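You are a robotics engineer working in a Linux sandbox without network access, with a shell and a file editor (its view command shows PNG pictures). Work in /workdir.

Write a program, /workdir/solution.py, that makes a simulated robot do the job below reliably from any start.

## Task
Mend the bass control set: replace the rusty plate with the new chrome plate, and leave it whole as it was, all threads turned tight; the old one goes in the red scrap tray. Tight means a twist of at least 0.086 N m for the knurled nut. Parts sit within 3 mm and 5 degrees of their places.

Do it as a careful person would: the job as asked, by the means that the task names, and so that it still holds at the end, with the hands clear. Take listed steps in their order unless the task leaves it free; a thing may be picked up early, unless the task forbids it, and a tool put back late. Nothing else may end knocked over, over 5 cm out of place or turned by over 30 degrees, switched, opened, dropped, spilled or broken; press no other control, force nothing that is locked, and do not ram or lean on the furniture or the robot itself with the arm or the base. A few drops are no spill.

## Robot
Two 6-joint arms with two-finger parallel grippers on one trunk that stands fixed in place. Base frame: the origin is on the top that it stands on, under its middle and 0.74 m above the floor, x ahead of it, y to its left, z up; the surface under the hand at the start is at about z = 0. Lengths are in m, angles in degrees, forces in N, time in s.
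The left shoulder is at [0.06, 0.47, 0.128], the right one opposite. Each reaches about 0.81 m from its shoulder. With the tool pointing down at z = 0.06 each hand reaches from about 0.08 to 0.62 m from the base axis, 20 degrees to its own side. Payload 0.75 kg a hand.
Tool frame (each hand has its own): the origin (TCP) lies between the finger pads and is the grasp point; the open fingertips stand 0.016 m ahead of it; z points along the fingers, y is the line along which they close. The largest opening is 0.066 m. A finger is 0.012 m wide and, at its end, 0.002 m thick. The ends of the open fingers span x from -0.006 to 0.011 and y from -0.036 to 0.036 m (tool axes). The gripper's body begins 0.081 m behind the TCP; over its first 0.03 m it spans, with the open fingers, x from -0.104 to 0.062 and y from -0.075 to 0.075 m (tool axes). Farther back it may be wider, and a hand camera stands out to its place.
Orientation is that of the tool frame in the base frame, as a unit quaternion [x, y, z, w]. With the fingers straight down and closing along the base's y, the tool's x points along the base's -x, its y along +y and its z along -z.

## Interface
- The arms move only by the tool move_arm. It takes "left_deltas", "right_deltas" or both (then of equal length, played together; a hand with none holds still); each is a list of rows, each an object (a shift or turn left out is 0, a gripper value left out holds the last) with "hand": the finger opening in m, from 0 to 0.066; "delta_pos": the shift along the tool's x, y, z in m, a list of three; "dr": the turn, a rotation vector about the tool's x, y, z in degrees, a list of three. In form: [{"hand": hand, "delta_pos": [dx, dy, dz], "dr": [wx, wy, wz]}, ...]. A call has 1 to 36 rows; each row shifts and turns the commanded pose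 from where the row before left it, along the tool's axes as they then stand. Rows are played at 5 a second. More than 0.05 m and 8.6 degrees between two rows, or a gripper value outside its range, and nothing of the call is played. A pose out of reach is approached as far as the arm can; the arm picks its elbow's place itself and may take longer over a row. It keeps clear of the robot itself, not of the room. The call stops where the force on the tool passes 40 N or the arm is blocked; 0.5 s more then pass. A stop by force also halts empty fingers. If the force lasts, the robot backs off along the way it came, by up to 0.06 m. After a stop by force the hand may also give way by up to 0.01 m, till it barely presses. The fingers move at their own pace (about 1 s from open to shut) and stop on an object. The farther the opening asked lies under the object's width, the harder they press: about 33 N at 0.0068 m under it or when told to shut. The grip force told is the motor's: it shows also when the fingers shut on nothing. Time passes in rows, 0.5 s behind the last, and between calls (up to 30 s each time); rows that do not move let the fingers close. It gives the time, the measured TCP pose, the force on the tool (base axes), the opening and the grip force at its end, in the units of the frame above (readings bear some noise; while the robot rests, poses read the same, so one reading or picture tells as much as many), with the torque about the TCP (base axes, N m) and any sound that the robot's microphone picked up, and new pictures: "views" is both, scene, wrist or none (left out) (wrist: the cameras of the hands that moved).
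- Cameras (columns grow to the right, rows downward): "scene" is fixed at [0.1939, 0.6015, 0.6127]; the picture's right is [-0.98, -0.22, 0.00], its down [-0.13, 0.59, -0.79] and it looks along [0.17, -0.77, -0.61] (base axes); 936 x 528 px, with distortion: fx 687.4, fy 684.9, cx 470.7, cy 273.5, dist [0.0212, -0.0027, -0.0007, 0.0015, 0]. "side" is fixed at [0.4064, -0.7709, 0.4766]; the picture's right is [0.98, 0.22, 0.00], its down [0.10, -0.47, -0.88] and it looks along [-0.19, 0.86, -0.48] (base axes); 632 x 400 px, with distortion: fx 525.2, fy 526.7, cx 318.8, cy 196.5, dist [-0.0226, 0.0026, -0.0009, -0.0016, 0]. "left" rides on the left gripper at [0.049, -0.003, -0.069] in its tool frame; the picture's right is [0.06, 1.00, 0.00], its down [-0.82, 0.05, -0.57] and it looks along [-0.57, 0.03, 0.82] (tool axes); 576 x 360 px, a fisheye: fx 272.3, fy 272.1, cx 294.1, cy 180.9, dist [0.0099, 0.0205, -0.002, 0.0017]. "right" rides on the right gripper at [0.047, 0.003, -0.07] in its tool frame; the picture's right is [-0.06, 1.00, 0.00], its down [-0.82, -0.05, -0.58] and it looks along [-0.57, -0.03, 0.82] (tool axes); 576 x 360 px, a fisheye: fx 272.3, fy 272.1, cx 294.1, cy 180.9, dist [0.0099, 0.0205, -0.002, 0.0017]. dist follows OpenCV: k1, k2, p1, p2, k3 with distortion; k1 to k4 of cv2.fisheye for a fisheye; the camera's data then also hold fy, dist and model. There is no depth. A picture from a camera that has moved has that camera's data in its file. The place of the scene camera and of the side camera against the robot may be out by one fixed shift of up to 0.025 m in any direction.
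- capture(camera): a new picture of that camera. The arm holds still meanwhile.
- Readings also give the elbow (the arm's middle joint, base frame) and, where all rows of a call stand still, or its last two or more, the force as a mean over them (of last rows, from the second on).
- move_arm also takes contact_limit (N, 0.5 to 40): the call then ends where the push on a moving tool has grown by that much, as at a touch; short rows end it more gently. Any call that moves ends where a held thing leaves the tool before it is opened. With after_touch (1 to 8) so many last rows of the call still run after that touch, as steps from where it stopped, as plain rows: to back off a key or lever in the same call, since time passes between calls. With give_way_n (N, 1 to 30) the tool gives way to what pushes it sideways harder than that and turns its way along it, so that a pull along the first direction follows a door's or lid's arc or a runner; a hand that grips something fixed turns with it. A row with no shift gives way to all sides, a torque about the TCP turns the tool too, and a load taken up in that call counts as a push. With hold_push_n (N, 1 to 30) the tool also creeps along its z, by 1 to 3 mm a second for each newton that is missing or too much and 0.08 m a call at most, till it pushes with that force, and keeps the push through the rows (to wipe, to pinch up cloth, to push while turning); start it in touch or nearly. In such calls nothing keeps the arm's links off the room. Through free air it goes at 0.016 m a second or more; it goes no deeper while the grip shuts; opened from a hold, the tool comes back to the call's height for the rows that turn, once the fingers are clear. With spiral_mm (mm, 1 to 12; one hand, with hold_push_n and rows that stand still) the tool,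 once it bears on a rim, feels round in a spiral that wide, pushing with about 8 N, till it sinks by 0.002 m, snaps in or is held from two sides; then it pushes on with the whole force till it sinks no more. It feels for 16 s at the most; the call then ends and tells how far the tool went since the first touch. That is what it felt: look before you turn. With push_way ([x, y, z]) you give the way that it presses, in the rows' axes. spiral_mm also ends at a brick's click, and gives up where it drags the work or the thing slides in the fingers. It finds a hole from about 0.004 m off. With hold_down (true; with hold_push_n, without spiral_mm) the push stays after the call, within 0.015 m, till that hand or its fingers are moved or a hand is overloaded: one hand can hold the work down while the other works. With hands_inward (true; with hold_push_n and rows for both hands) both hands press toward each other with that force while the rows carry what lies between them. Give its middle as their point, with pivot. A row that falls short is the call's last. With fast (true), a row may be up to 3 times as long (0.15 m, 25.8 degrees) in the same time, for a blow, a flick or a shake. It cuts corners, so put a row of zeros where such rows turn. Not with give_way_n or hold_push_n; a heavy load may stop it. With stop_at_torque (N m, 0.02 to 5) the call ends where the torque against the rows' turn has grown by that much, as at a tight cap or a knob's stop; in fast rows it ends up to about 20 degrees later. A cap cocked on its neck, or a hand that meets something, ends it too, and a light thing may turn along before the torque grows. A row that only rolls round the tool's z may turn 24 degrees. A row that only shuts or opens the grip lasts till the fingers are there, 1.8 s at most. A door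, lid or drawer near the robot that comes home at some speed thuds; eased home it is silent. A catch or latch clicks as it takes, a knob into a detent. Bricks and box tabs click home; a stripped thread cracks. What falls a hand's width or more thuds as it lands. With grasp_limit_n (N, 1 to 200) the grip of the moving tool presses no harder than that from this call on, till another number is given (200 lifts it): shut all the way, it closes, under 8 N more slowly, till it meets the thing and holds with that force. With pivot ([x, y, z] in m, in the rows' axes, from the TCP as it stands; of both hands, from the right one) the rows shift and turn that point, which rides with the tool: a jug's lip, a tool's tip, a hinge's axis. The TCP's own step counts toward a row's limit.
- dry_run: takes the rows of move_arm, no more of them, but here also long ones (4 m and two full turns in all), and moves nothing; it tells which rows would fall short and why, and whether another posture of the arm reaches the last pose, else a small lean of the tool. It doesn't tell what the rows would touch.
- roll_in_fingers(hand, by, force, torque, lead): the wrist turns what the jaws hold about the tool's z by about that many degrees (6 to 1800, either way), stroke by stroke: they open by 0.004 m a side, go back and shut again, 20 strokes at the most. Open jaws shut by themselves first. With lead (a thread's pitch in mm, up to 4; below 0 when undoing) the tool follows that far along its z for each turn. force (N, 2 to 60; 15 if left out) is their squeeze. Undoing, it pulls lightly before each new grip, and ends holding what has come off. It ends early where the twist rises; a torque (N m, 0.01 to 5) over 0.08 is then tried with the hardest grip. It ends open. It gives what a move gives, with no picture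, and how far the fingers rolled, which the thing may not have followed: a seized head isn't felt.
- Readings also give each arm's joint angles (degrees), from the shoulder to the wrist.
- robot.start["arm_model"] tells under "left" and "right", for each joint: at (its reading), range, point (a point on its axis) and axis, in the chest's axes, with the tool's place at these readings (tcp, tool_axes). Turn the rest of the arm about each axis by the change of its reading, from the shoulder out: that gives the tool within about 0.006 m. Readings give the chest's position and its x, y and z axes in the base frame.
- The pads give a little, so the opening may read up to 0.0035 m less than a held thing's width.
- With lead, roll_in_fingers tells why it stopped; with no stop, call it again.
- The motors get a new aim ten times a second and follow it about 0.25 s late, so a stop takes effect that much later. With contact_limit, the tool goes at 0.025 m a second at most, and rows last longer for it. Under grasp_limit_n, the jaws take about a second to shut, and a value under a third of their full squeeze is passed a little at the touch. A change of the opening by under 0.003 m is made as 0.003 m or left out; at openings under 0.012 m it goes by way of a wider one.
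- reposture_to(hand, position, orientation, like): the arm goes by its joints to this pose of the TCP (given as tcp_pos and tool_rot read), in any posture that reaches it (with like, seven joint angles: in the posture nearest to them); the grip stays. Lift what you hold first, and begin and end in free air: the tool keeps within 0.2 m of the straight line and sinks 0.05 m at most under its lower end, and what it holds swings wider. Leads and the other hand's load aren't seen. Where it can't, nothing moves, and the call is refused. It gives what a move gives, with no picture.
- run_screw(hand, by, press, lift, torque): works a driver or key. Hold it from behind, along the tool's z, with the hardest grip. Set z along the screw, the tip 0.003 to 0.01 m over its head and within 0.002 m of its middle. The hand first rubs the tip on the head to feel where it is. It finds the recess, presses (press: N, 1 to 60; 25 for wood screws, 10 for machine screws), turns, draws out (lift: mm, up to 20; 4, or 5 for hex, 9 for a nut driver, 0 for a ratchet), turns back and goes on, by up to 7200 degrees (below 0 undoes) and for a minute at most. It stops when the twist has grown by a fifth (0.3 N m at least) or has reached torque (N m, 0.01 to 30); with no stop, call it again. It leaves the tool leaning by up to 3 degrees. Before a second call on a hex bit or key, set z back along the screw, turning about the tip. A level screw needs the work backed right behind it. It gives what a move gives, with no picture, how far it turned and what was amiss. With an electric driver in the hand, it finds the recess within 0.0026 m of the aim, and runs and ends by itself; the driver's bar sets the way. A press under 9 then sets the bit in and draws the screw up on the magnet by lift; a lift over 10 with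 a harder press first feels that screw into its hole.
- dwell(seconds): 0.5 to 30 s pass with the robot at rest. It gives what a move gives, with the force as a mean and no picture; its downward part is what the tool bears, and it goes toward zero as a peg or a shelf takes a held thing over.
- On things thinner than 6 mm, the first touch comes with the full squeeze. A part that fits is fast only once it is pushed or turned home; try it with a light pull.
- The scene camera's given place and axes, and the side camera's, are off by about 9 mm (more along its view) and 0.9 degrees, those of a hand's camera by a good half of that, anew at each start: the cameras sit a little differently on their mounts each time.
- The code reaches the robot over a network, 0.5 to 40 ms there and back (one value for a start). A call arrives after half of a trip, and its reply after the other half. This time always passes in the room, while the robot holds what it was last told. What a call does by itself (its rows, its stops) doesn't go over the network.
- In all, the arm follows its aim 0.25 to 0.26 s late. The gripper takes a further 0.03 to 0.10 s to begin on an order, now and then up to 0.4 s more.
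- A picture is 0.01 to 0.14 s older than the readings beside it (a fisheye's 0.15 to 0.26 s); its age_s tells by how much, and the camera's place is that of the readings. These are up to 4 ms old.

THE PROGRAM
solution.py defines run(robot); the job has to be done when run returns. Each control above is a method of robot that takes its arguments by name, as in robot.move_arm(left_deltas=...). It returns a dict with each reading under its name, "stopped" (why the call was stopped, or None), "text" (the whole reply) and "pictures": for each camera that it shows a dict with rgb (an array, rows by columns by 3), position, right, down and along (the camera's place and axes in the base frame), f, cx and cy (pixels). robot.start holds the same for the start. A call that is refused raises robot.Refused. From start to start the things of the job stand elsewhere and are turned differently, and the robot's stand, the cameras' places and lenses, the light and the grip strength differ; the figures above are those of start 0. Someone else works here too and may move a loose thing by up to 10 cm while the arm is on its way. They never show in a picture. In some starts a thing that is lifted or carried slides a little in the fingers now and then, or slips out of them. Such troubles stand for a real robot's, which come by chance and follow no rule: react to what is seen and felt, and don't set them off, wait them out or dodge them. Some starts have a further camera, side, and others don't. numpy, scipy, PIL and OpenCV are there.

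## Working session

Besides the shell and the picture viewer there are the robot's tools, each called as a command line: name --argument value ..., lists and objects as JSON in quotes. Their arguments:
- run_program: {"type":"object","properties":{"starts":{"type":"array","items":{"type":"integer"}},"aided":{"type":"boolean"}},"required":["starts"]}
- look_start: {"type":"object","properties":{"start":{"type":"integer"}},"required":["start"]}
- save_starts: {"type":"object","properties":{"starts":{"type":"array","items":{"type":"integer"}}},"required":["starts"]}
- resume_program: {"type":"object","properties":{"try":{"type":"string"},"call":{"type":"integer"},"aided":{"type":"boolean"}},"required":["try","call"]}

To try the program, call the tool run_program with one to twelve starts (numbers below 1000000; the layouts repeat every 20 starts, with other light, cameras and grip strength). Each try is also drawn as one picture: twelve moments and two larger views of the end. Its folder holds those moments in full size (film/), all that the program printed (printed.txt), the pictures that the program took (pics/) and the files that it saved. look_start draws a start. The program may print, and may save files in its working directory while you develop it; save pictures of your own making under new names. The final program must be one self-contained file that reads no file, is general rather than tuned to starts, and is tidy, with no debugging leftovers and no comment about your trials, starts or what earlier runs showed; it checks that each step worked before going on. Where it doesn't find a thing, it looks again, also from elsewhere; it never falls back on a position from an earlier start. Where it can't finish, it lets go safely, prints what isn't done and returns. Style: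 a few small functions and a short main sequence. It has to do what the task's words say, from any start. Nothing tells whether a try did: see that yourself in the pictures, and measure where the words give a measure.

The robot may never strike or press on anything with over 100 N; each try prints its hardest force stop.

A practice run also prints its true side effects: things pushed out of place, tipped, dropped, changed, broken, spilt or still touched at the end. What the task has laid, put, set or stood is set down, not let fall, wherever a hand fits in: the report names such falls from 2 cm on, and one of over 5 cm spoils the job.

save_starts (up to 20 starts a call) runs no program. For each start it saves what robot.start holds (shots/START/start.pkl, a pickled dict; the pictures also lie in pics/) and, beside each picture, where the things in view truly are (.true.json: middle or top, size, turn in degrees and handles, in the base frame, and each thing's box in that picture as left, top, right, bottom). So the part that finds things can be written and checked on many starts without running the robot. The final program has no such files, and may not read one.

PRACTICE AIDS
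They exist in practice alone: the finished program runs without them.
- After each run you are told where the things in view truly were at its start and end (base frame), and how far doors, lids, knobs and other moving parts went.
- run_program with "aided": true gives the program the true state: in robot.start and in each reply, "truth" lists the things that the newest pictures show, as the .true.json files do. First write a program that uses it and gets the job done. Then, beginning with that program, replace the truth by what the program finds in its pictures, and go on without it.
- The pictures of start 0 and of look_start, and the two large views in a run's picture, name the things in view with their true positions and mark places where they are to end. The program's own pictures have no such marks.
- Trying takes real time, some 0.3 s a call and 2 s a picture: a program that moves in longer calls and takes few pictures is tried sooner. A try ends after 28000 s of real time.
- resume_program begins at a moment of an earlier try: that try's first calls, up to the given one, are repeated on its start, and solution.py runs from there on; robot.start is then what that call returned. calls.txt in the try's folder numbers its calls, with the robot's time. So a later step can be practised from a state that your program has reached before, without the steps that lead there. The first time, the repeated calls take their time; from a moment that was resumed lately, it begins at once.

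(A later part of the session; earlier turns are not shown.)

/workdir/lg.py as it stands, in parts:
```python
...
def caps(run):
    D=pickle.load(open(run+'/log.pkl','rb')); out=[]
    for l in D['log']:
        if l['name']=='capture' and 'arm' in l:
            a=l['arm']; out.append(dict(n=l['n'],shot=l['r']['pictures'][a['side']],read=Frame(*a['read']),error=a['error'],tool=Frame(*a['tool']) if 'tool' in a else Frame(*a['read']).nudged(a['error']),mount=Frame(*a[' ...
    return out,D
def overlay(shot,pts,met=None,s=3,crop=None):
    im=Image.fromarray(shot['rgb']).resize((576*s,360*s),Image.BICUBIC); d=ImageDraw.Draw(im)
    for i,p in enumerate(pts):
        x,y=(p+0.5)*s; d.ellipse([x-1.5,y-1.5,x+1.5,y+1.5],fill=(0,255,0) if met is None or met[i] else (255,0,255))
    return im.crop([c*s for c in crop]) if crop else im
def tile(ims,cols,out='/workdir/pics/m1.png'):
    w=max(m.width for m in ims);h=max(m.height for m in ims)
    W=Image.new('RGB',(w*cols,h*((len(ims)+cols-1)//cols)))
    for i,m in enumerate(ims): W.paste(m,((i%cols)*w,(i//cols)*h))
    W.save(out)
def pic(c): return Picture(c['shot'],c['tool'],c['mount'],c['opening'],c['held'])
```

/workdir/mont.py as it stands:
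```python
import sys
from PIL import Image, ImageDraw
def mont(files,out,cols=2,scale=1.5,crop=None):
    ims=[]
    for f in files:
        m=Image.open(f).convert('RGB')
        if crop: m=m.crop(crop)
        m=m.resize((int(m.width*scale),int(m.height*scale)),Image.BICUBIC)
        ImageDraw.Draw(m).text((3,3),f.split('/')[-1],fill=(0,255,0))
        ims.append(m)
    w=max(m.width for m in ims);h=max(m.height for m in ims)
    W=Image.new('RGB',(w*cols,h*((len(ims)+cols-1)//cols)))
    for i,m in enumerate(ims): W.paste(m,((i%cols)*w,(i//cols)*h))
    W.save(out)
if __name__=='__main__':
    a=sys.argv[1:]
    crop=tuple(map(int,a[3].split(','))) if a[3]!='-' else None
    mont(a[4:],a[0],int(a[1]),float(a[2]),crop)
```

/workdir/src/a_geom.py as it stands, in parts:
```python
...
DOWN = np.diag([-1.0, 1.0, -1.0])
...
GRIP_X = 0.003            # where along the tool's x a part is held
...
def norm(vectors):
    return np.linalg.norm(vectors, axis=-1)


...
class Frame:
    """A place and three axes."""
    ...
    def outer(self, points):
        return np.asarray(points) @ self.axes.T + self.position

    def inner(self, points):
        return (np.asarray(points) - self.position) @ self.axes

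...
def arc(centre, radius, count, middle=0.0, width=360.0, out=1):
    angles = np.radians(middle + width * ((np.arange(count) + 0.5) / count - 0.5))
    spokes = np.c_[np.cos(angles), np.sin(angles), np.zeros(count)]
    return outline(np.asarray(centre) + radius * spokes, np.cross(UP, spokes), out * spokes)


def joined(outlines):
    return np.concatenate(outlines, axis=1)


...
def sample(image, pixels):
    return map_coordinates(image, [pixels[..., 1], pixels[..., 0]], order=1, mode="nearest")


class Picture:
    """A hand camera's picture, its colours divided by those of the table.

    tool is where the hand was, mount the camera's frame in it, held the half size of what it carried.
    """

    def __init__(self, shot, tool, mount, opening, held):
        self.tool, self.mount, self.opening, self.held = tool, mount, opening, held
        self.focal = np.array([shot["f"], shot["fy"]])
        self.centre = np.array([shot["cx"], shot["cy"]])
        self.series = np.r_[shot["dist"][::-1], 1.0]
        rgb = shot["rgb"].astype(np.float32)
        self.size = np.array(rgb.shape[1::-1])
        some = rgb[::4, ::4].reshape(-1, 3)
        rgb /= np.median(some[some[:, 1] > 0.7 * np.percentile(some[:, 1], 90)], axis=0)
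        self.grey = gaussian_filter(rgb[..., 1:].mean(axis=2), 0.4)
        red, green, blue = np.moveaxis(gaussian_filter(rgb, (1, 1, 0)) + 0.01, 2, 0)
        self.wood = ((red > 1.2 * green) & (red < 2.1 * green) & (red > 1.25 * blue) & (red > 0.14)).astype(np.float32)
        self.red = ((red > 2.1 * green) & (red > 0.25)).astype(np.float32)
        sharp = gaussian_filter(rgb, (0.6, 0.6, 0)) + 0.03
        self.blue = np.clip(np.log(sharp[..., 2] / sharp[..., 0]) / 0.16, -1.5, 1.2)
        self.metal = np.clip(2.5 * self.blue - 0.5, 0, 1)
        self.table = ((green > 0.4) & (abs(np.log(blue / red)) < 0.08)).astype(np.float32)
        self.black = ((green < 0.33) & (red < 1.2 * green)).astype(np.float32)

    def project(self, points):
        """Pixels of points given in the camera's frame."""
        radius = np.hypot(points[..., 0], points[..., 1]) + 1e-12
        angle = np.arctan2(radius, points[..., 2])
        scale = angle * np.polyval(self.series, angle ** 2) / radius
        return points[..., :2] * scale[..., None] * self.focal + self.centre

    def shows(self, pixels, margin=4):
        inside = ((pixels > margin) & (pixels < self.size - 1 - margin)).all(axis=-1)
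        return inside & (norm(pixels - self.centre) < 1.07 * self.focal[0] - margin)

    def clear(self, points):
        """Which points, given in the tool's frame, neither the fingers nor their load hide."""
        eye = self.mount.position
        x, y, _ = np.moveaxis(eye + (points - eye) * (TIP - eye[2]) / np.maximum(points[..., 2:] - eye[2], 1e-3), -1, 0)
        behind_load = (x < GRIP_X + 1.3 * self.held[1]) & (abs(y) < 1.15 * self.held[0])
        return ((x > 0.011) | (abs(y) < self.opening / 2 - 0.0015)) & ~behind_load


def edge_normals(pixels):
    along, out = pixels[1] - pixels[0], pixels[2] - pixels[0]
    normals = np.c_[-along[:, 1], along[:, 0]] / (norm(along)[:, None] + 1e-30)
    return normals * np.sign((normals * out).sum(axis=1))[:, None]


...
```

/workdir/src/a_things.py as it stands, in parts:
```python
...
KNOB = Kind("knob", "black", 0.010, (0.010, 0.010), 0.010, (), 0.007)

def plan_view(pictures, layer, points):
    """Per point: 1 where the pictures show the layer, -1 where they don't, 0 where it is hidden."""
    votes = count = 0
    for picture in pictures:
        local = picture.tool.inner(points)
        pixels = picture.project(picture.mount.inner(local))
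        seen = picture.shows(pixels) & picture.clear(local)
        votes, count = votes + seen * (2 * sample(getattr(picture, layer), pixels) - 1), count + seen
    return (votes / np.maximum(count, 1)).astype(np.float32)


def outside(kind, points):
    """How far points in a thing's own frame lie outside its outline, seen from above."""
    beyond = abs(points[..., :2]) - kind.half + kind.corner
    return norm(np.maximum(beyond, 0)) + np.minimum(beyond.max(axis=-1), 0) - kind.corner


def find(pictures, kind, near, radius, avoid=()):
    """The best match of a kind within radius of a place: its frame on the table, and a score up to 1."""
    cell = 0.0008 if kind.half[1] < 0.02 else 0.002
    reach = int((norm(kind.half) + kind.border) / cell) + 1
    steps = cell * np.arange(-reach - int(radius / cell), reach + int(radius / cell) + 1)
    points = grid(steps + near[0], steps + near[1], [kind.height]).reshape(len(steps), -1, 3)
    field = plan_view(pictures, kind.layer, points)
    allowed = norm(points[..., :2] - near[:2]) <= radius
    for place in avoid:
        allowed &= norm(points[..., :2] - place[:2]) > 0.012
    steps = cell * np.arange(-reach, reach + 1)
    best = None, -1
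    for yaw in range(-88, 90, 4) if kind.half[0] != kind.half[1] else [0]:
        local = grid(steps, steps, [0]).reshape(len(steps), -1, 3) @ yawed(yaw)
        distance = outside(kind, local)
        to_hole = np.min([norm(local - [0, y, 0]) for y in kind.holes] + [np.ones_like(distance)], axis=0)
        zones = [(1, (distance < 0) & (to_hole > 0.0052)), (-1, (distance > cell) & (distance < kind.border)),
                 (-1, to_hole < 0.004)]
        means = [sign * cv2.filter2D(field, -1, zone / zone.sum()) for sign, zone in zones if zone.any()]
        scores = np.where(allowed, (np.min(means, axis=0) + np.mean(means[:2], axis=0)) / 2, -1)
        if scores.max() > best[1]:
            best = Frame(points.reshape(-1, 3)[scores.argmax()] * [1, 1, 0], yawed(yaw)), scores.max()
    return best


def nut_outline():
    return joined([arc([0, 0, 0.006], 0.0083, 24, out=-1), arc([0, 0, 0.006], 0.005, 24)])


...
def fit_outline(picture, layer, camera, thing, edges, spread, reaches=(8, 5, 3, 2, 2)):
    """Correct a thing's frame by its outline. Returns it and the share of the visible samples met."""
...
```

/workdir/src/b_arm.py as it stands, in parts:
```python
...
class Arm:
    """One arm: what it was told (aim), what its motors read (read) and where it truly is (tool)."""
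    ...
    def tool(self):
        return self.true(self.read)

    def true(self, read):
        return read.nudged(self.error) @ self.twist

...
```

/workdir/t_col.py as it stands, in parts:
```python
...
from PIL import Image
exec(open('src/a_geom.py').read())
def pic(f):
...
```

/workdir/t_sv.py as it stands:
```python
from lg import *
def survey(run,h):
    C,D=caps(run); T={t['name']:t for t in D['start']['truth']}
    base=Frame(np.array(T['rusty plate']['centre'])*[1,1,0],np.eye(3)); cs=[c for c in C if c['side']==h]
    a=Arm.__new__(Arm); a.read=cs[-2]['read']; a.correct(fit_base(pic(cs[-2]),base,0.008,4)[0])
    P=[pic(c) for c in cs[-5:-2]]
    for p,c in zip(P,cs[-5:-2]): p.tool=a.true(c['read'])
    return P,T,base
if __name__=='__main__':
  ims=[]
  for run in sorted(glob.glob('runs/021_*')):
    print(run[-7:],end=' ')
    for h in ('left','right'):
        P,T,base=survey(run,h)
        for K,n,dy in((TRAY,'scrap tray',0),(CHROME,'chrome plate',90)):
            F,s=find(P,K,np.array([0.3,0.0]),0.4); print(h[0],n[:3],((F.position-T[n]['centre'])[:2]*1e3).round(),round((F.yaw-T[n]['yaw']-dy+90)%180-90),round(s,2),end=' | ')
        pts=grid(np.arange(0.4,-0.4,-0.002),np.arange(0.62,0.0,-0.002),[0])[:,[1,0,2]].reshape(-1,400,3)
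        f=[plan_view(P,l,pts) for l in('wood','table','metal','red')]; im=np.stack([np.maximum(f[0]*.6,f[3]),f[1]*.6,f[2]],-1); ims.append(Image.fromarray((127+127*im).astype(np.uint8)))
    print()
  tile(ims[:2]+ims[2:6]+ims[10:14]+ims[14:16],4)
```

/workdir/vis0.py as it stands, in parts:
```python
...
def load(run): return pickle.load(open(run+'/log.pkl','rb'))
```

View /workdir/pics/m2.png

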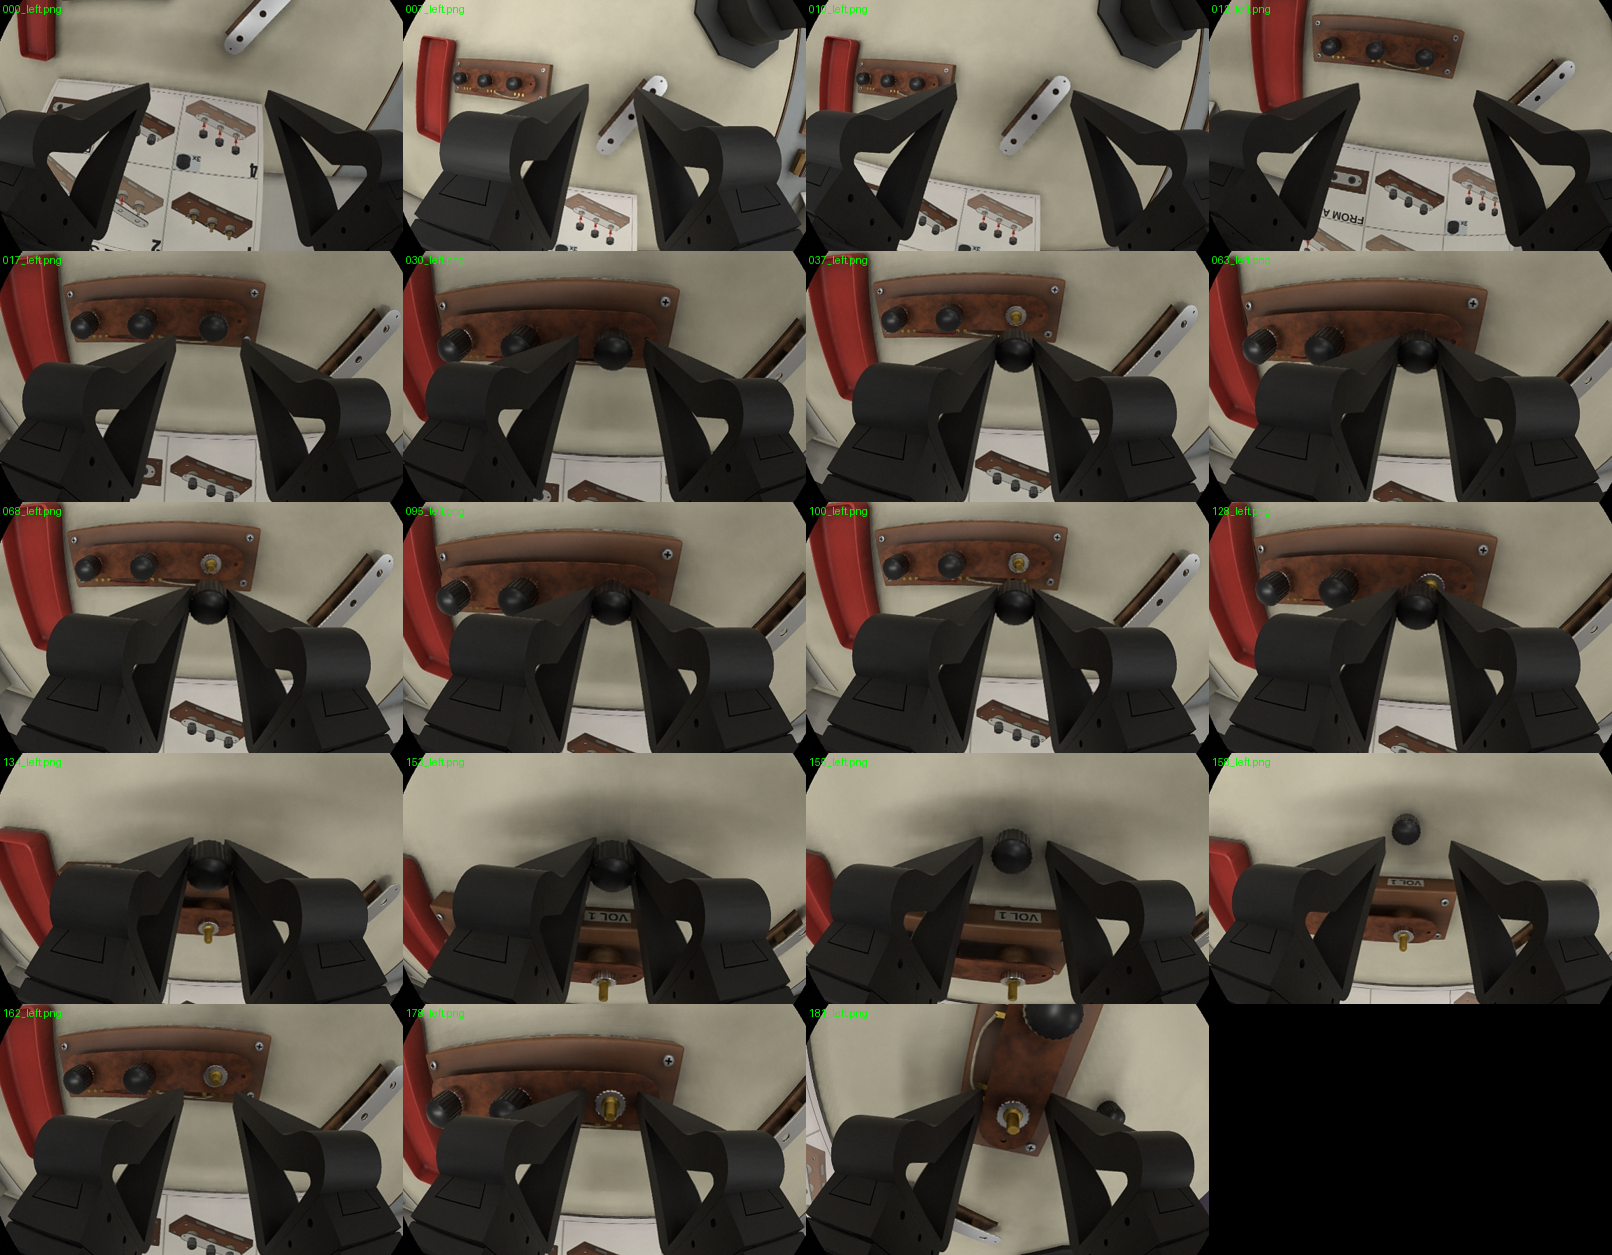

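```bash
cd /workdir && python3 mont.py pics/m2.png 3 4 230,90,360,200 runs/010_start4/pics/{030,037,134,153,155,158}_left.png; python3 - <<'E'
import json
for t in json.load(open('/workdir/shots/4/pics/000_scene.true.json'))['things']: print(t)
E
tail -40 runs/010_start4/printed.txt
```

```text
{'name': 'chrome plate', 'centre': [0.296, 0.291, 0.019], 'size': [0.16, 0.032, 0.002], 'yaw': -29.0, 'tilt': 0, 'foot_top_z': [0.018, 0.02], 'box': [363, 429, 509, 502]}
{'name': 'knurled nut', 'centre': [0.266, 0.112, 0.039], 'size': [0.017, 0.017, 0.006], 'yaw': -90.0, 'tilt': 0, 'foot_top_z': [0.036, 0.042], 'box': [446, 326, 462, 333]}
{'name': 'dome knob', 'centre': [0.266, 0.112, 0.053], 'size': [0.02, 0.02, 0.018], 'yaw': -90.0, 'tilt': 0, 'foot_top_z': [0.044, 0.062], 'box': [445, 308, 462, 328]}
{'name': 'knurled nut', 'centre': [0.266, 0.06, 0.039], 'size': [0.017, 0.017, 0.006], 'yaw': -90.0, 'tilt': 0, 'foot_top_z': [0.036, 0.042], 'box': [445, 298, 458, 303]}
{'name': 'dome knob', 'centre': [0.266, 0.06, 0.053], 'size': [0.02, 0.02, 0.018], 'yaw': -90.0, 'tilt': 0, 'foot_top_z': [0.044, 0.062], 'box': [443, 280, 460, 300]}
{'name': 'knurled nut', 'centre': [0.266, 0.008, 0.039], 'size': [0.017, 0.017, 0.006], 'yaw': -90.0, 'tilt': 0, 'foot_top_z': [0.036, 0.042], 'box': [443, 271, 457, 277]}
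{'name': 'dome knob', 'centre': [0.266, 0.008, 0.053], 'size': [0.02, 0.02, 0.018], 'yaw': -90.0, 'tilt': 0, 'foot_top_z': [0.044, 0.062], 'box': [441, 255, 457, 273]}
{'name': 'rusty plate', 'centre': [0.266, 0.06, 0.035], 'size': [0.16, 0.032, 0.002], 'yaw': -90.0, 'tilt': 0, 'foot_top_z': [0.034, 0.036], 'box': [437, 263, 468, 345]}
{'name': 'red scrap tray', 'top': [0.298, -0.105, 0.004], 'size': [0.076, 0.2], 'yaw': 82.0}
{'name': 'scrap tray', 'centre': [0.298, -0.105, 0.014], 'size': [0.085, 0.21, 0.028], 'yaw': 82.0, 'tilt': 0, 'foot_top_z': [0.0, 0.028], 'box': [347, 213, 497, 264]}
{'name': 'plate rest', 'centre': [0.296, 0.291, 0.009], 'size': [0.04, 0.12, 0.018], 'yaw': -119.0, 'tilt': 0, 'foot_top_z': [0.0, 0.018], 'box': [373, 443, 487, 514]}
{'name': 'leaflet', 'centre': [0.549, 0.128, 0.133], 'size': [0.42, 0.193, 0.265], 'yaw': -90.0, 'tilt': 0, 'foot_top_z': [0.0, 0.265], 'box': [-21, 87, 315, 545]}
{'name': 'keeper bar', 'centre': [0.306, -0.38, 0.018], 'size': [0.066, 0.009, 0.007], 'yaw': -90.0, 'tilt': 0, 'foot_top_z': [0.014, 0.021], 'box': [414, 135, 420, 156]}
{'name': 'keeper bar', 'centre': [0.251, -0.38, 0.018], 'size': [0.066, 0.009, 0.007], 'yaw': -90.0, 'tilt': 0, 'foot_top_z': [0.014, 0.021], 'box': [445, 134, 452, 155]}
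{'name': 'ribbed board', 'centre': [0.251, -0.38, 0.007], 'size': [0.09, 0.17, 0.014], 'yaw': -90.0, 'tilt': 0, 'foot_top_z': [0.0, 0.014], 'box': [400, 136, 499, 167]}
{'name': 'ferrite bar', 'centre': [0.196, -0.38, 0.018], 'size': [0.056, 0.011, 0.007], 'yaw': -90.0, 'tilt': 0, 'foot_top_z': [0.014, 0.021], 'box': [475, 134, 483, 152]}
    [0.3 0.1 0.4] [-4.  4. 24.] left joints allow a turn about the tool's z of: [220.0, -120.0]
    [ 0.3  0.2 -0.1] [-4.  5. 23.] left joints allow a turn about the tool's z of: [220.0, -120.0]
    [ 0.6  0.1 -1. ] [-5.  7. 27.] left joints allow a turn about the tool's z of: [220.0, -120.0]
off n 55 tool [266.5 115.1 103. ] lag [-1.8  0.4 -9.2] [1.5 0.4 0.1] F [-0. -1. -6.] w 18.8 g 32 
offset [0.001, 0, 0] (array([-0.74, -0.18, -0.16]), array([0.5 , 0.37, 0.11]))
    [ 2.   0.2 14.2] [-2. -2.  3.] left joints allow a turn about the tool's z of: [220.0, -120.0]
    [ 1.7  0.4 10.8] [-0. -2.  4.] left joints allow a turn about the tool's z of: [220.0, -120.0]
    [ 1.4 -0.1  8.7] [-1. -1.  6.] left joints allow a turn about the tool's z of: [220.0, -120.0]
    [ 0.9 -0.   4.9] [-1. -0.  5.] left joints allow a turn about the tool's z of: [220.0, -120.0]
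    [ 1.  -0.1  2.1] [ 0. -1.  4.] left joints allow a turn about the tool's z of: [220.0, -120.0]
    [ 0.8 -0.   0.3] [ 0. -1.  6.] left joints allow a turn about the tool's z of: [220.0, -120.0]
    [ 0.8 -0.1  0.1] [-1. -2. 14.] left joints allow a turn about the tool's z of: [220.0, -120.0]
    [ 0.7 -0.  -0. ] [-1.  1. 18.] left joints allow a turn about the tool's z of: [220.0, -120.0]
    [ 0.7  0.1 -0.9] [-3.  3. 21.] left joints allow a turn about the tool's z of: [220.0, -120.0] / heard: snap
    [ 0.7  0.1 -1. ] [-4.  6. 25.] left joints allow a turn about the tool's z of: [220.0, -120.0]
    [ 1.   0.1 -2. ] [-5.  8. 27.] left joints allow a turn about the tool's z of: [220.0, -120.0]
off n 83 tool [267.  115.8 103.1] lag [-1.9  0.1 -8.5] [ 1.3  0.5 -0.1] F [ 0. -1. -6.] w 18.8 g 33 
offset [0, -0.002, 0] (array([ 0.33, -0.02,  0.87]), array([ 0.59,  0.57, -0.15]))
    [ 0.1 -2.3 11.8] [ 0. -0.  3.] left joints allow a turn about the tool's z of: [220.0, -120.0]
    [-0.4 -1.8  9.1] [ 0. -1.  4.] left joints allow a turn about the tool's z of: [220.0, -120.0]
    [-0.1 -2.2  8.5] [-0. -1.  9.] left joints allow a turn about the tool's z of: [220.0, -120.0]
    [-0.1 -2.2  8.5] [ 1. -2. 14.] left joints allow a turn about the tool's z of: [220.0, -120.0]
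    [-0.1 -2.1  8.5] [-2.  1. 17.] left joints allow a turn about the tool's z of: [220.0, -120.0]
    [-0.1 -2.1  8.5] [-3.  4. 22.] left joints allow a turn about the tool's z of: [220.0, -120.0]
    [-0.  -2.1  8.2] [-4.  4. 26.] left joints allow a turn about the tool's z of: [220.0, -120.0]
    [ 0.4 -2.1  7.1] [-4.  7. 27.] left joints allow a turn about the tool's z of: [220.0, -120.0]
    [ 2.2 -5.1  5.8] [-4.  4. 26.] left joints allow a turn about the tool's z of: [220.0, -120.0]
    [ 2.9 -6.2  5.5] [-4.  6. 28.] left joints allow a turn about the tool's z of: [220.0, -120.0]
    [ 3.6 -6.   0.5] [-1.  4. 24.] left joints allow a turn about the tool's z of: [220.0, -120.0]
off n 112 tool [267.2 114.1 101.9] lag [ 0.4  0.1 -8.2] [1.3 0.1 0.3] F [ 0.  0. -6.] w 16.8 g 33 
(array([ 0.39, -0.7 ,  0.33]), array([-0.03,  0.4 , -0.24]))
down n 129 tool [192.8 112.3  19.8] lag [ 5.6 -3.8  5. ] [-0.3 -1.1  0.3] F [ 1. -1.  4.] w 16.8 g 32 
down n 130 tool [193.1 112.2  17.9] lag [ 5.9 -3.9  5.1] [-0.3 -1.1  0.3] F [ 1. -1.  3.] w 16.8 g 33 
down n 131 tool [193.  111.6  17.2] lag [ 5.8 -4.5  6.4] [-0.3 -1.1  0.3] F [1. 1. 9.] w 16.8 g 33 
down n 132 tool [193.  111.6  17.2] lag [ 5.8 -4.5  8.4] [-0.3 -1.2  0.3] F [ 0.  1. 12.] w 16.8 g 33 
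(array([-0.64, -0.08, -0.07]), array([0.15, 0.24, 0.21]))
nut n 155 tool [266.9 112.2  53. ] lag [ 6.  -3.6  6.4] [-0.2 -0.7 -0.1] F [ 3. -2.  6.] w 27.8 g 0 
stash nut at call 155
rolled n 156 tool [264.8 110.6  46.1] lag [ 3.9 -5.2 -0.5] [  3.1  -3.7 102. ] F [ 2. -3.  4.] w 33.9 g 33 the arm has no room for the strokes
fingers rolled: -132.0 / strokes: 5 / stopped: the arm has no room for the strokes 229.1 [59.0, 19.4, 0.0, 100.1, 0.5, 63.1, 155.0]
```

View /workdir/pics/m2.png

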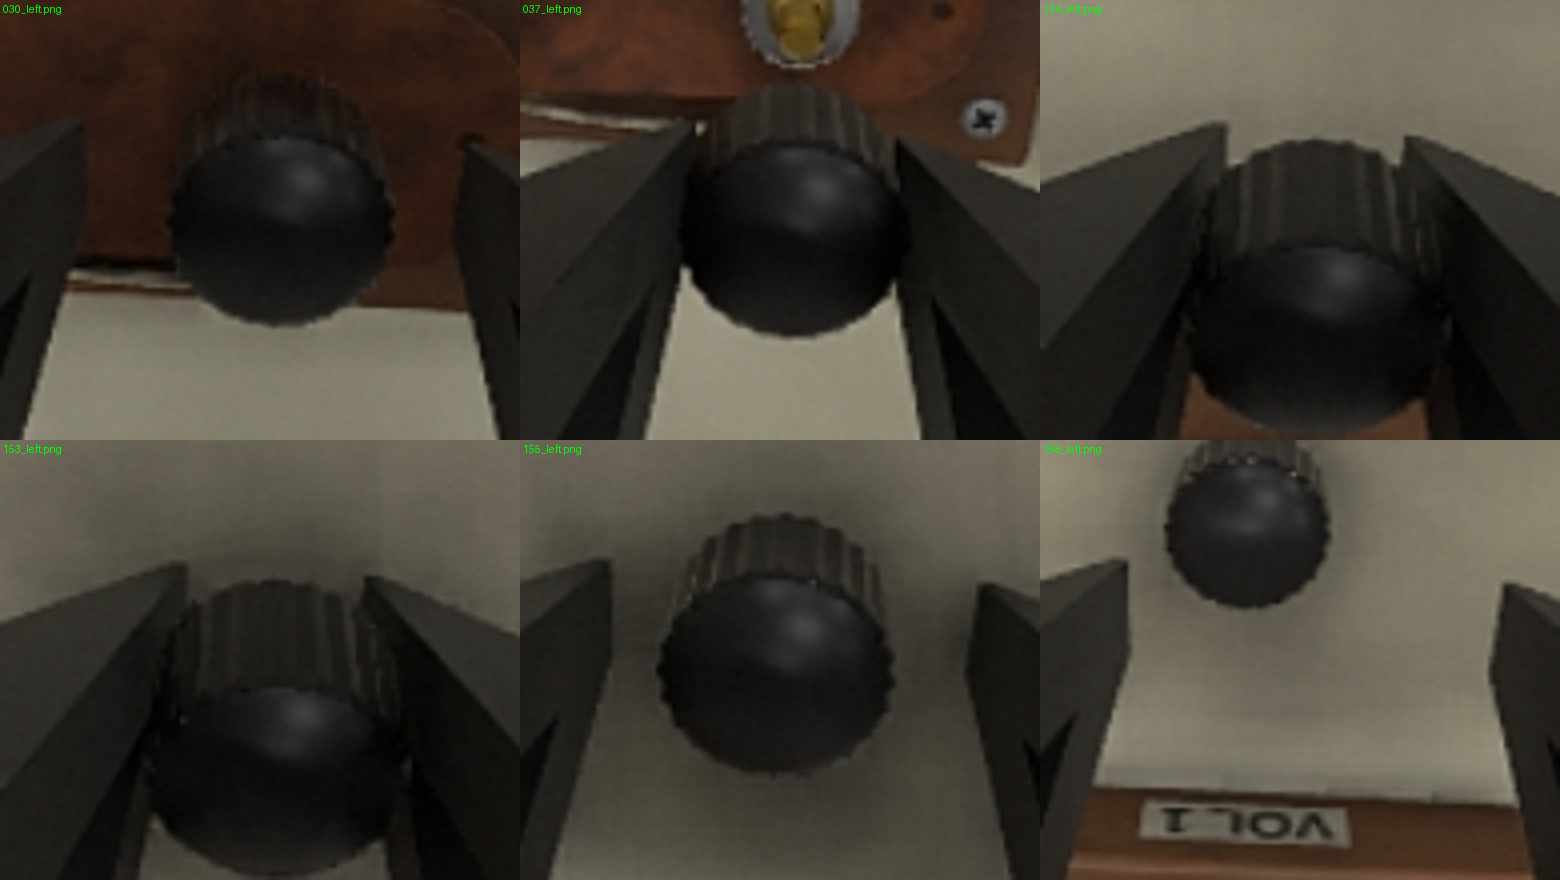

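```bash
cd /workdir && python3 - <<'E'
import re
p='src/a_geom.py'; s=open(p).read()
old=s[s.index('class Picture:'):s.index('    def project(self, points):')]
new='''class Picture:
    """A hand camera's picture, its colours divided by those of the table, and sorted into layers.

    tool is where the hand was, mount the camera's frame in it, held the half size of what it carried.
    """

    def __init__(self, shot, tool, mount, opening, held, tint=None):
        self.tool, self.mount, self.opening, self.held = tool, mount, opening, held
        self.focal = np.array([shot["f"], shot["fy"]])
        self.centre = np.array([shot["cx"], shot["cy"]])
        self.series = np.r_[shot["dist"][::-1], 1.0]
        rgb = shot["rgb"].astype(np.float32)
        self.size = np.array(rgb.shape[1::-1])
        some = rgb[::4, ::4].reshape(-1, 3)
        bright = some[some[:, 1] > 0.7 * np.percentile(some[:, 1], 90)]
        self.tint = np.median(bright / bright[:, 1:2], axis=0) if tint is None else tint
        rgb /= self.tint * np.median(bright[:, 1])
        self.grey = gaussian_filter(rgb[..., 1:].mean(axis=2), 0.4)
        sharp = gaussian_filter(rgb, (0.6, 0.6, 0)) + 0.03
        self.light = np.log(sharp[..., 0] + 0.05)
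        self.blue = np.clip(np.log(sharp[..., 2] / sharp[..., 0]) / 0.16, -1.5, 1.2)
        self.metal = np.clip(2.5 * self.blue - 0.5, 0, 1)
        red, green, blue = np.moveaxis(gaussian_filter(rgb, (1, 1, 0)) + 0.01, 2, 0)
        self.red = np.float32((red > 1.85 * green) & (blue > 0.88 * green) & (red > 0.2))
        self.wood = np.float32((red > 1.14 * green) & (red > 1.2 * blue) & (red > 0.14)) * (1 - self.red)
        self.black = np.float32((green < 0.33) & (red < 1.14 * green))
        self.table = np.float32((green > 0.35) & (abs(gaussian_filter(self.blue, 1.5)) < 0.25))

'''
s=s.replace(old,new)
old=s[s.index('        behind_load = (x <'):s.index('def edge_normals')]
new='''        outward = abs(y) - self.opening / 2
        behind_finger = (outward > -0.0015) & (x < np.maximum(0.011 - 0.2 * outward, -0.002))
        behind_load = (x < GRIP_X + 1.3 * self.held[1]) & (abs(y) < 1.15 * self.held[0])
        return ~behind_finger & ~behind_load


'''
s=s.replace(old,new)
open(p,'w').write(s)

p='src/a_things.py'; s=open(p).read()
old=s[s.index('def plan_view('):s.index('def outside(')]
new='''def plan_view(pictures, layer, points):
    """Per point: 1 where the last picture that sees it shows the layer, -1 where not, 0 if none sees it."""
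    field = 0
    for picture in pictures:
        local = picture.tool.inner(points)
        pixels = picture.project(picture.mount.inner(local))
        seen = picture.shows(pixels) & picture.clear(local)
        field = np.where(seen, 2 * sample(getattr(picture, layer), pixels) - 1, field)
    return np.float32(field)


'''
s=s.replace(old,new)
old=s[s.index('        means = [sign * cv2'):s.index('        scores = np.where(allowed')]
new='''        shares = [(sign, zone / zone.sum()) for sign, zone in zones if zone.any()]
        means = [sign * cv2.filter2D(field, -1, share) / np.maximum(cv2.filter2D(seen, -1, share), least_seen)
                 for sign, share in shares]
'''
s=s.replace(old,new)
s=s.replace('''    allowed = norm(points[..., :2] - near[:2]) <= radius
''','''    seen, least_seen = np.float32(field != 0), 0.35 if np.any(pictures[0].held) else 0.7
    allowed = norm(points[..., :2] - near[:2]) <= radius
''')
s=s.replace('''def nut_outline():''','''def knob_outline(eye):
    """The foot of a knob on the side of a camera at eye, and the rim of its dome on the other."""
    bearing = np.degrees(np.arctan2(eye[1], eye[0]))
    return joined([arc([0, 0, 0], 0.0098, 14, bearing, 100), arc([0, 0, 0.0135], 0.0098, 22, bearing + 180, 160)])


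def nut_outline():''')
open(p,'w').write(s)

s=open('lg.py').read()
s=s.replace("held=a.get('held',(0,0))))","held=a.get('held',(0,0)),tint=a.get('tint')))")
s=s.replace("c['opening'],c['held'])","c['opening'],c['held'],c.get('tint'))")
open('lg.py','w').write(s)
s=open('t_sv.py').read()
s=s.replace("    a=Arm.__new__","    tint=pic(cs[1]).tint\n    for c in cs: c['tint']=tint\n    a=Arm.__new__")
open('t_sv.py','w').write(s)
E
python3 t_sv.py
cat > t_knob.py <<'E'
from lg import *
C,D=caps('runs/010_start4'); ims=[]
for c in C:
    print(c['n'],(c['tool'].position*1e3).round(1),c['opening'])
E
python3 t_knob.py
```

```text
_start0 l scr [-2. 18.] 0 0.62 | l chr [-2. -1.] 1 0.88 | r scr [2. 0.] 0 0.92 | r chr [-4.  1.] 1 0.53 | 
_start1 l scr [-7. -6.] -1 0.93 | l chr [-3.  0.] -2 0.73 | r scr [ 3. -2.] -1 0.94 | r chr [-1.  2.] 2 0.83 | 
start12 l scr [1. 4.] -2 0.8 | l chr [1. 2.] 0 0.93 | r scr [ -5. -10.] -2 0.95 | r chr [-5.  6.] 0 0.79 | 
_start2 l scr [8. 2.] -4 0.54 | l chr [2. 2.] 0 0.88 | r scr [ 4. -2.] 0 0.96 | r chr [ 2. -4.] 0 0.83 | 
_start3 l scr [2. 4.] -1 0.67 | l chr [-0.  1.] 0 0.91 | r scr [0. 0.] -1 0.95 | r chr [ 4. -1.] 8 0.56 | 
_start5 l scr [ 6. 31.] -5 0.81 | l chr [1. 3.] -1 0.61 | r scr [-2.  1.] -1 0.89 | r chr [-1. -1.] -1 0.67 | 
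_start6 l scr [ 2. 12.] -8 0.49 | l chr [1. 1.] 1 0.8 | r scr [2. 0.] 0 0.96 | r chr [ 51. -19.] 1 0.33 | 
_start7 l scr [-0.  2.] 2 0.98 | l chr [-2.  2.] -1 0.49 | r scr [-2.  6.] 2 0.96 | r chr [-2. 12.] -5 0.39 | 
_start8 l scr [0. 5.] -2 0.67 | l chr [0. 1.] -1 0.56 | r scr [ 0. -1.] -2 0.96 | r chr [ 0. -1.] -1 0.89 | 
_start9 l scr [5. 6.] -1 0.67 | l chr [1. 1.] -1 0.96 | r scr [-1. -2.] -1 0.94 | r chr [47.  1.] -1 0.4 | 
2 [ 250.3 -248.9  220.5] 0.0255
4 [ 250.1 -249.4  220.5] 0.0655
6 [253.1 249.8 217.7] 0.0252
8 [252.7 249.8 217.9] 0.0653
10 [265.7 115.  169.6] 0.0653
14 [268.1 109.  102. ] 0.0362
26 [269.6 111.8  64.2] 0.0362
31 [268.7 110.1 113.3] 0.0191
54 [268.8 112.3  62.1] 0.0188
58 [271.1 109.6 113.4] 0.0188
82 [269.3 112.3  61. ] 0.0188
86 [272.1 108.2 115.1] 0.0188
111 [271.8 106.2  63.6] 0.0194
116 [198.7 108.6  59.7] 0.0168
133 [193.  111.6  17.2] 0.0168
135 [193.4 107.1  17.1] 0.0351
137 [189.1 117.9  62.8] 0.0357
141 [268.8 106.7  91.8] 0.0278
155 [267.6 112.1  53.6] 0.0278
157 [264.8 110.6  46.1] 0.0339
```

View /workdir/pics/m1.png

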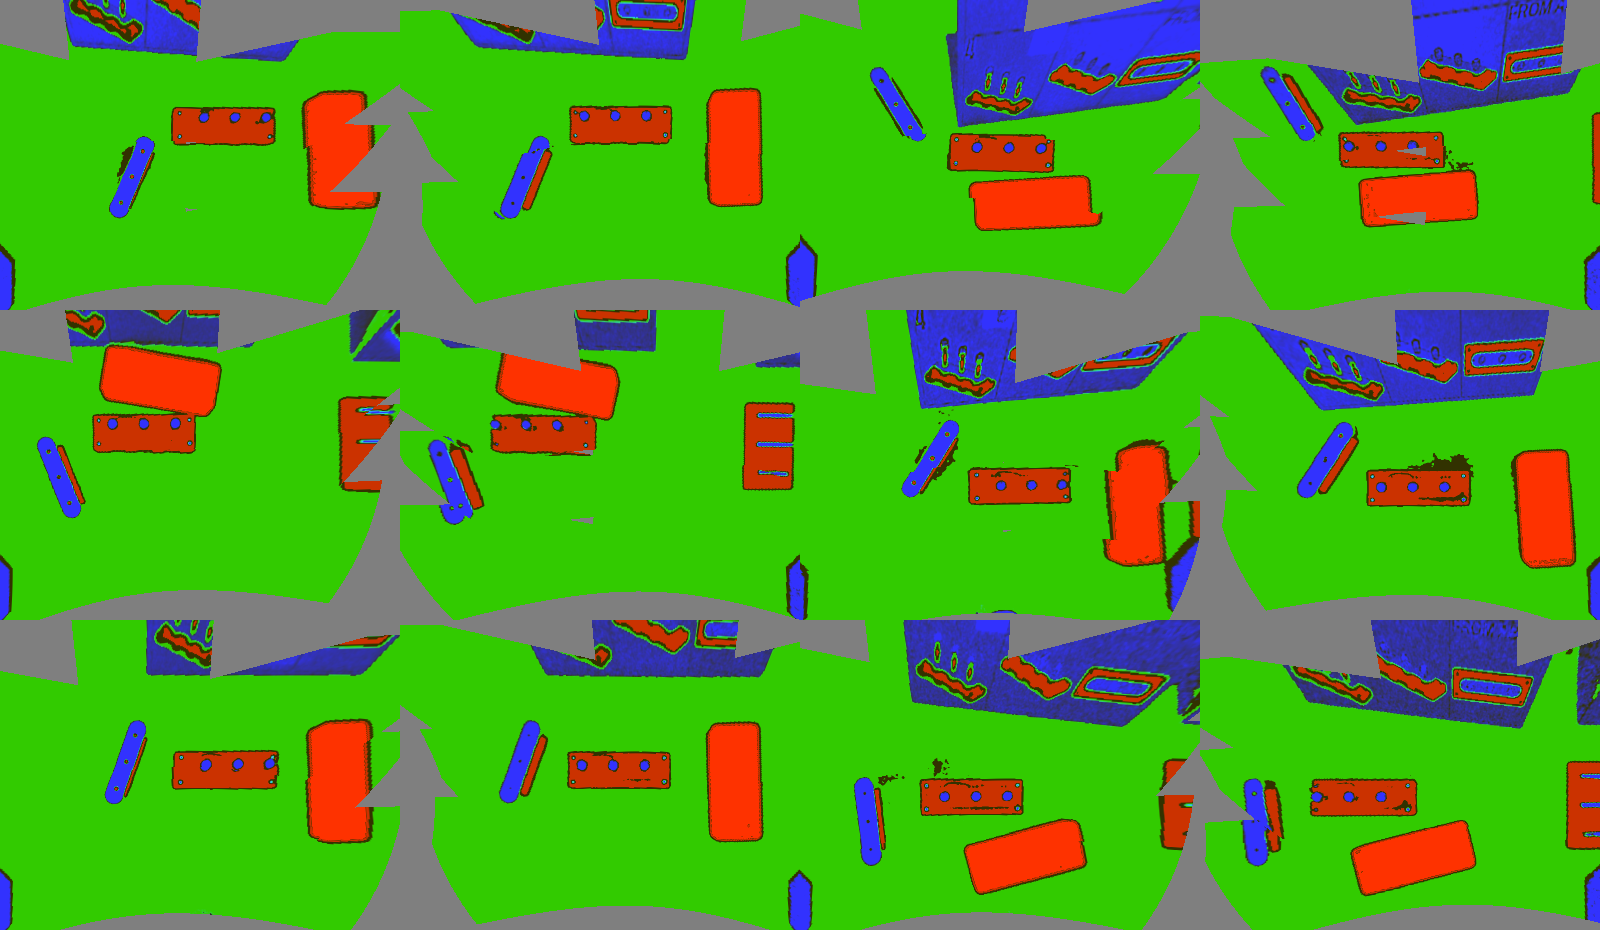

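```bash
cd /workdir && python3 - <<'E'
p='src/a_things.py'; s=open(p).read()
s=s.replace('''    allowed = norm(points[..., :2] - near[:2]) <= radius
''','''    pale, around = np.float32(plan_view(pictures, "metal", points) > 0), 2 * (int(0.1 / cell),)
    on_leaflet = cv2.blur(pale, around) > 0.55 * cv2.blur(seen, around)
    allowed = (norm(points[..., :2] - near[:2]) <= radius) & ~on_leaflet
''')
open(p,'w').write(s)
E
python3 t_sv.py
cat > t_knob.py <<'E'
from lg import *
C,D=caps('runs/010_start4'); ims=[]; C={c['n']:c for c in C}
for n in (137,135):
    p=pic(C[n]); F,s=find([p],KNOB,np.array([0.19,0.11,0]),0.03); cam=p.tool@p.mount
    e=knob_outline(F.inner(cam.position))
    G,q=fit_outline(p,p.light,cam,F,e,[.003,.003,1e-5,.01,.01,.01],(6,4,3,2)); print(n,F.position*1e3,s,G.position*1e3,q,p.tool.inner(G.position)*1e3)
    ims.append(overlay(C[n]['shot'],p.project(cam.inner(G.outer(e[0]))),s=4,crop=(230,80,360,200)))
for n in (31,58,86,116,133,54):
    p=pic(C[n]); F=Frame([GRIP_X,0,0.019 if n<100 else 0.014],DOWN); cam=p.mount
    e=knob_outline(F.inner(cam.position)); e=e[:,abs(F.outer(e[0])[:,1])<0.0065]
    G,q=fit_outline(p,p.light,cam,F,e,[.003,.001,1e-5,.01,.01,.01],(8,5,3,2)); print(n,G.position*1e3,q)
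    ims.append(overlay(C[n]['shot'],p.project(cam.inner(G.outer(e[0]))),s=4,crop=(230,90,360,210)))
tile(ims,4)
E
python3 t_knob.py
```

```text
_start0 l scr [-2. 18.] 0 0.62 | l chr [-2. -1.] 1 0.88 | r scr [2. 0.] 0 0.92 | r chr [-4.  1.] 1 0.53 | 
_start1 l scr [-7. -6.] -1 0.93 | l chr [-3.  0.] -2 0.73 | r scr [ 3. -2.] -1 0.94 | r chr [-1.  2.] 2 0.83 | 
start12 l scr [1. 4.] -2 0.8 | l chr [1. 2.] 0 0.93 | r scr [ -5. -10.] -2 0.95 | r chr [-5.  6.] 0 0.79 | 
_start2 l scr [8. 2.] -4 0.54 | l chr [2. 2.] 0 0.88 | r scr [ 4. -2.] 0 0.96 | r chr [ 2. -4.] 0 0.83 | 
_start3 l scr [2. 4.] -1 0.67 | l chr [-0.  1.] 0 0.91 | r scr [0. 0.] -1 0.95 | r chr [ 4. -1.] 8 0.56 | 
_start5 l scr [ 6. 31.] -5 0.81 | l chr [1. 3.] -1 0.61 | r scr [-2.  1.] -1 0.89 | r chr [-1. -1.] -1 0.67 | 
_start6 l scr [ 2. 12.] -8 0.49 | l chr [1. 1.] 1 0.8 | r scr [2. 0.] 0 0.96 | r chr [ 51. -19.] 1 0.33 | 
_start7 l scr [-0.  2.] 2 0.98 | l chr [-2.  2.] -1 0.49 | r scr [-2.  6.] 2 0.96 | r chr [-2. 12.] -5 0.39 | 
_start8 l scr [0. 5.] -2 0.67 | l chr [0. 1.] -1 0.56 | r scr [ 0. -1.] -2 0.96 | r chr [ 0. -1.] -1 0.89 | 
_start9 l scr [5. 6.] -1 0.67 | l chr [1. 1.] -1 0.96 | r scr [-1. -2.] -1 0.94 | r chr [47.  1.] -1 0.4 | 
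137 [190.8 111.6   0. ] 0.85618883 [189.32 111.43   0.  ] 0.9444444444444444 [-0.82 -8.09 62.65]
135 [191.6 105.2   0. ] 0.6813326 [189.92 105.36   0.  ] 0.8611111111111112 [ 3.73 -1.35 17.13]
31 [ 2.12  0.12 19.  ] 0.5
58 [ 1.39  0.13 19.  ] 0.5
86 [ 0.96  0.19 19.  ] 0.5
116 [ 3.  0. 14.] 0.0
133 [ 3.  0. 14.] 0.0
54 [ 1.42  0.21 19.  ] 0.5
```

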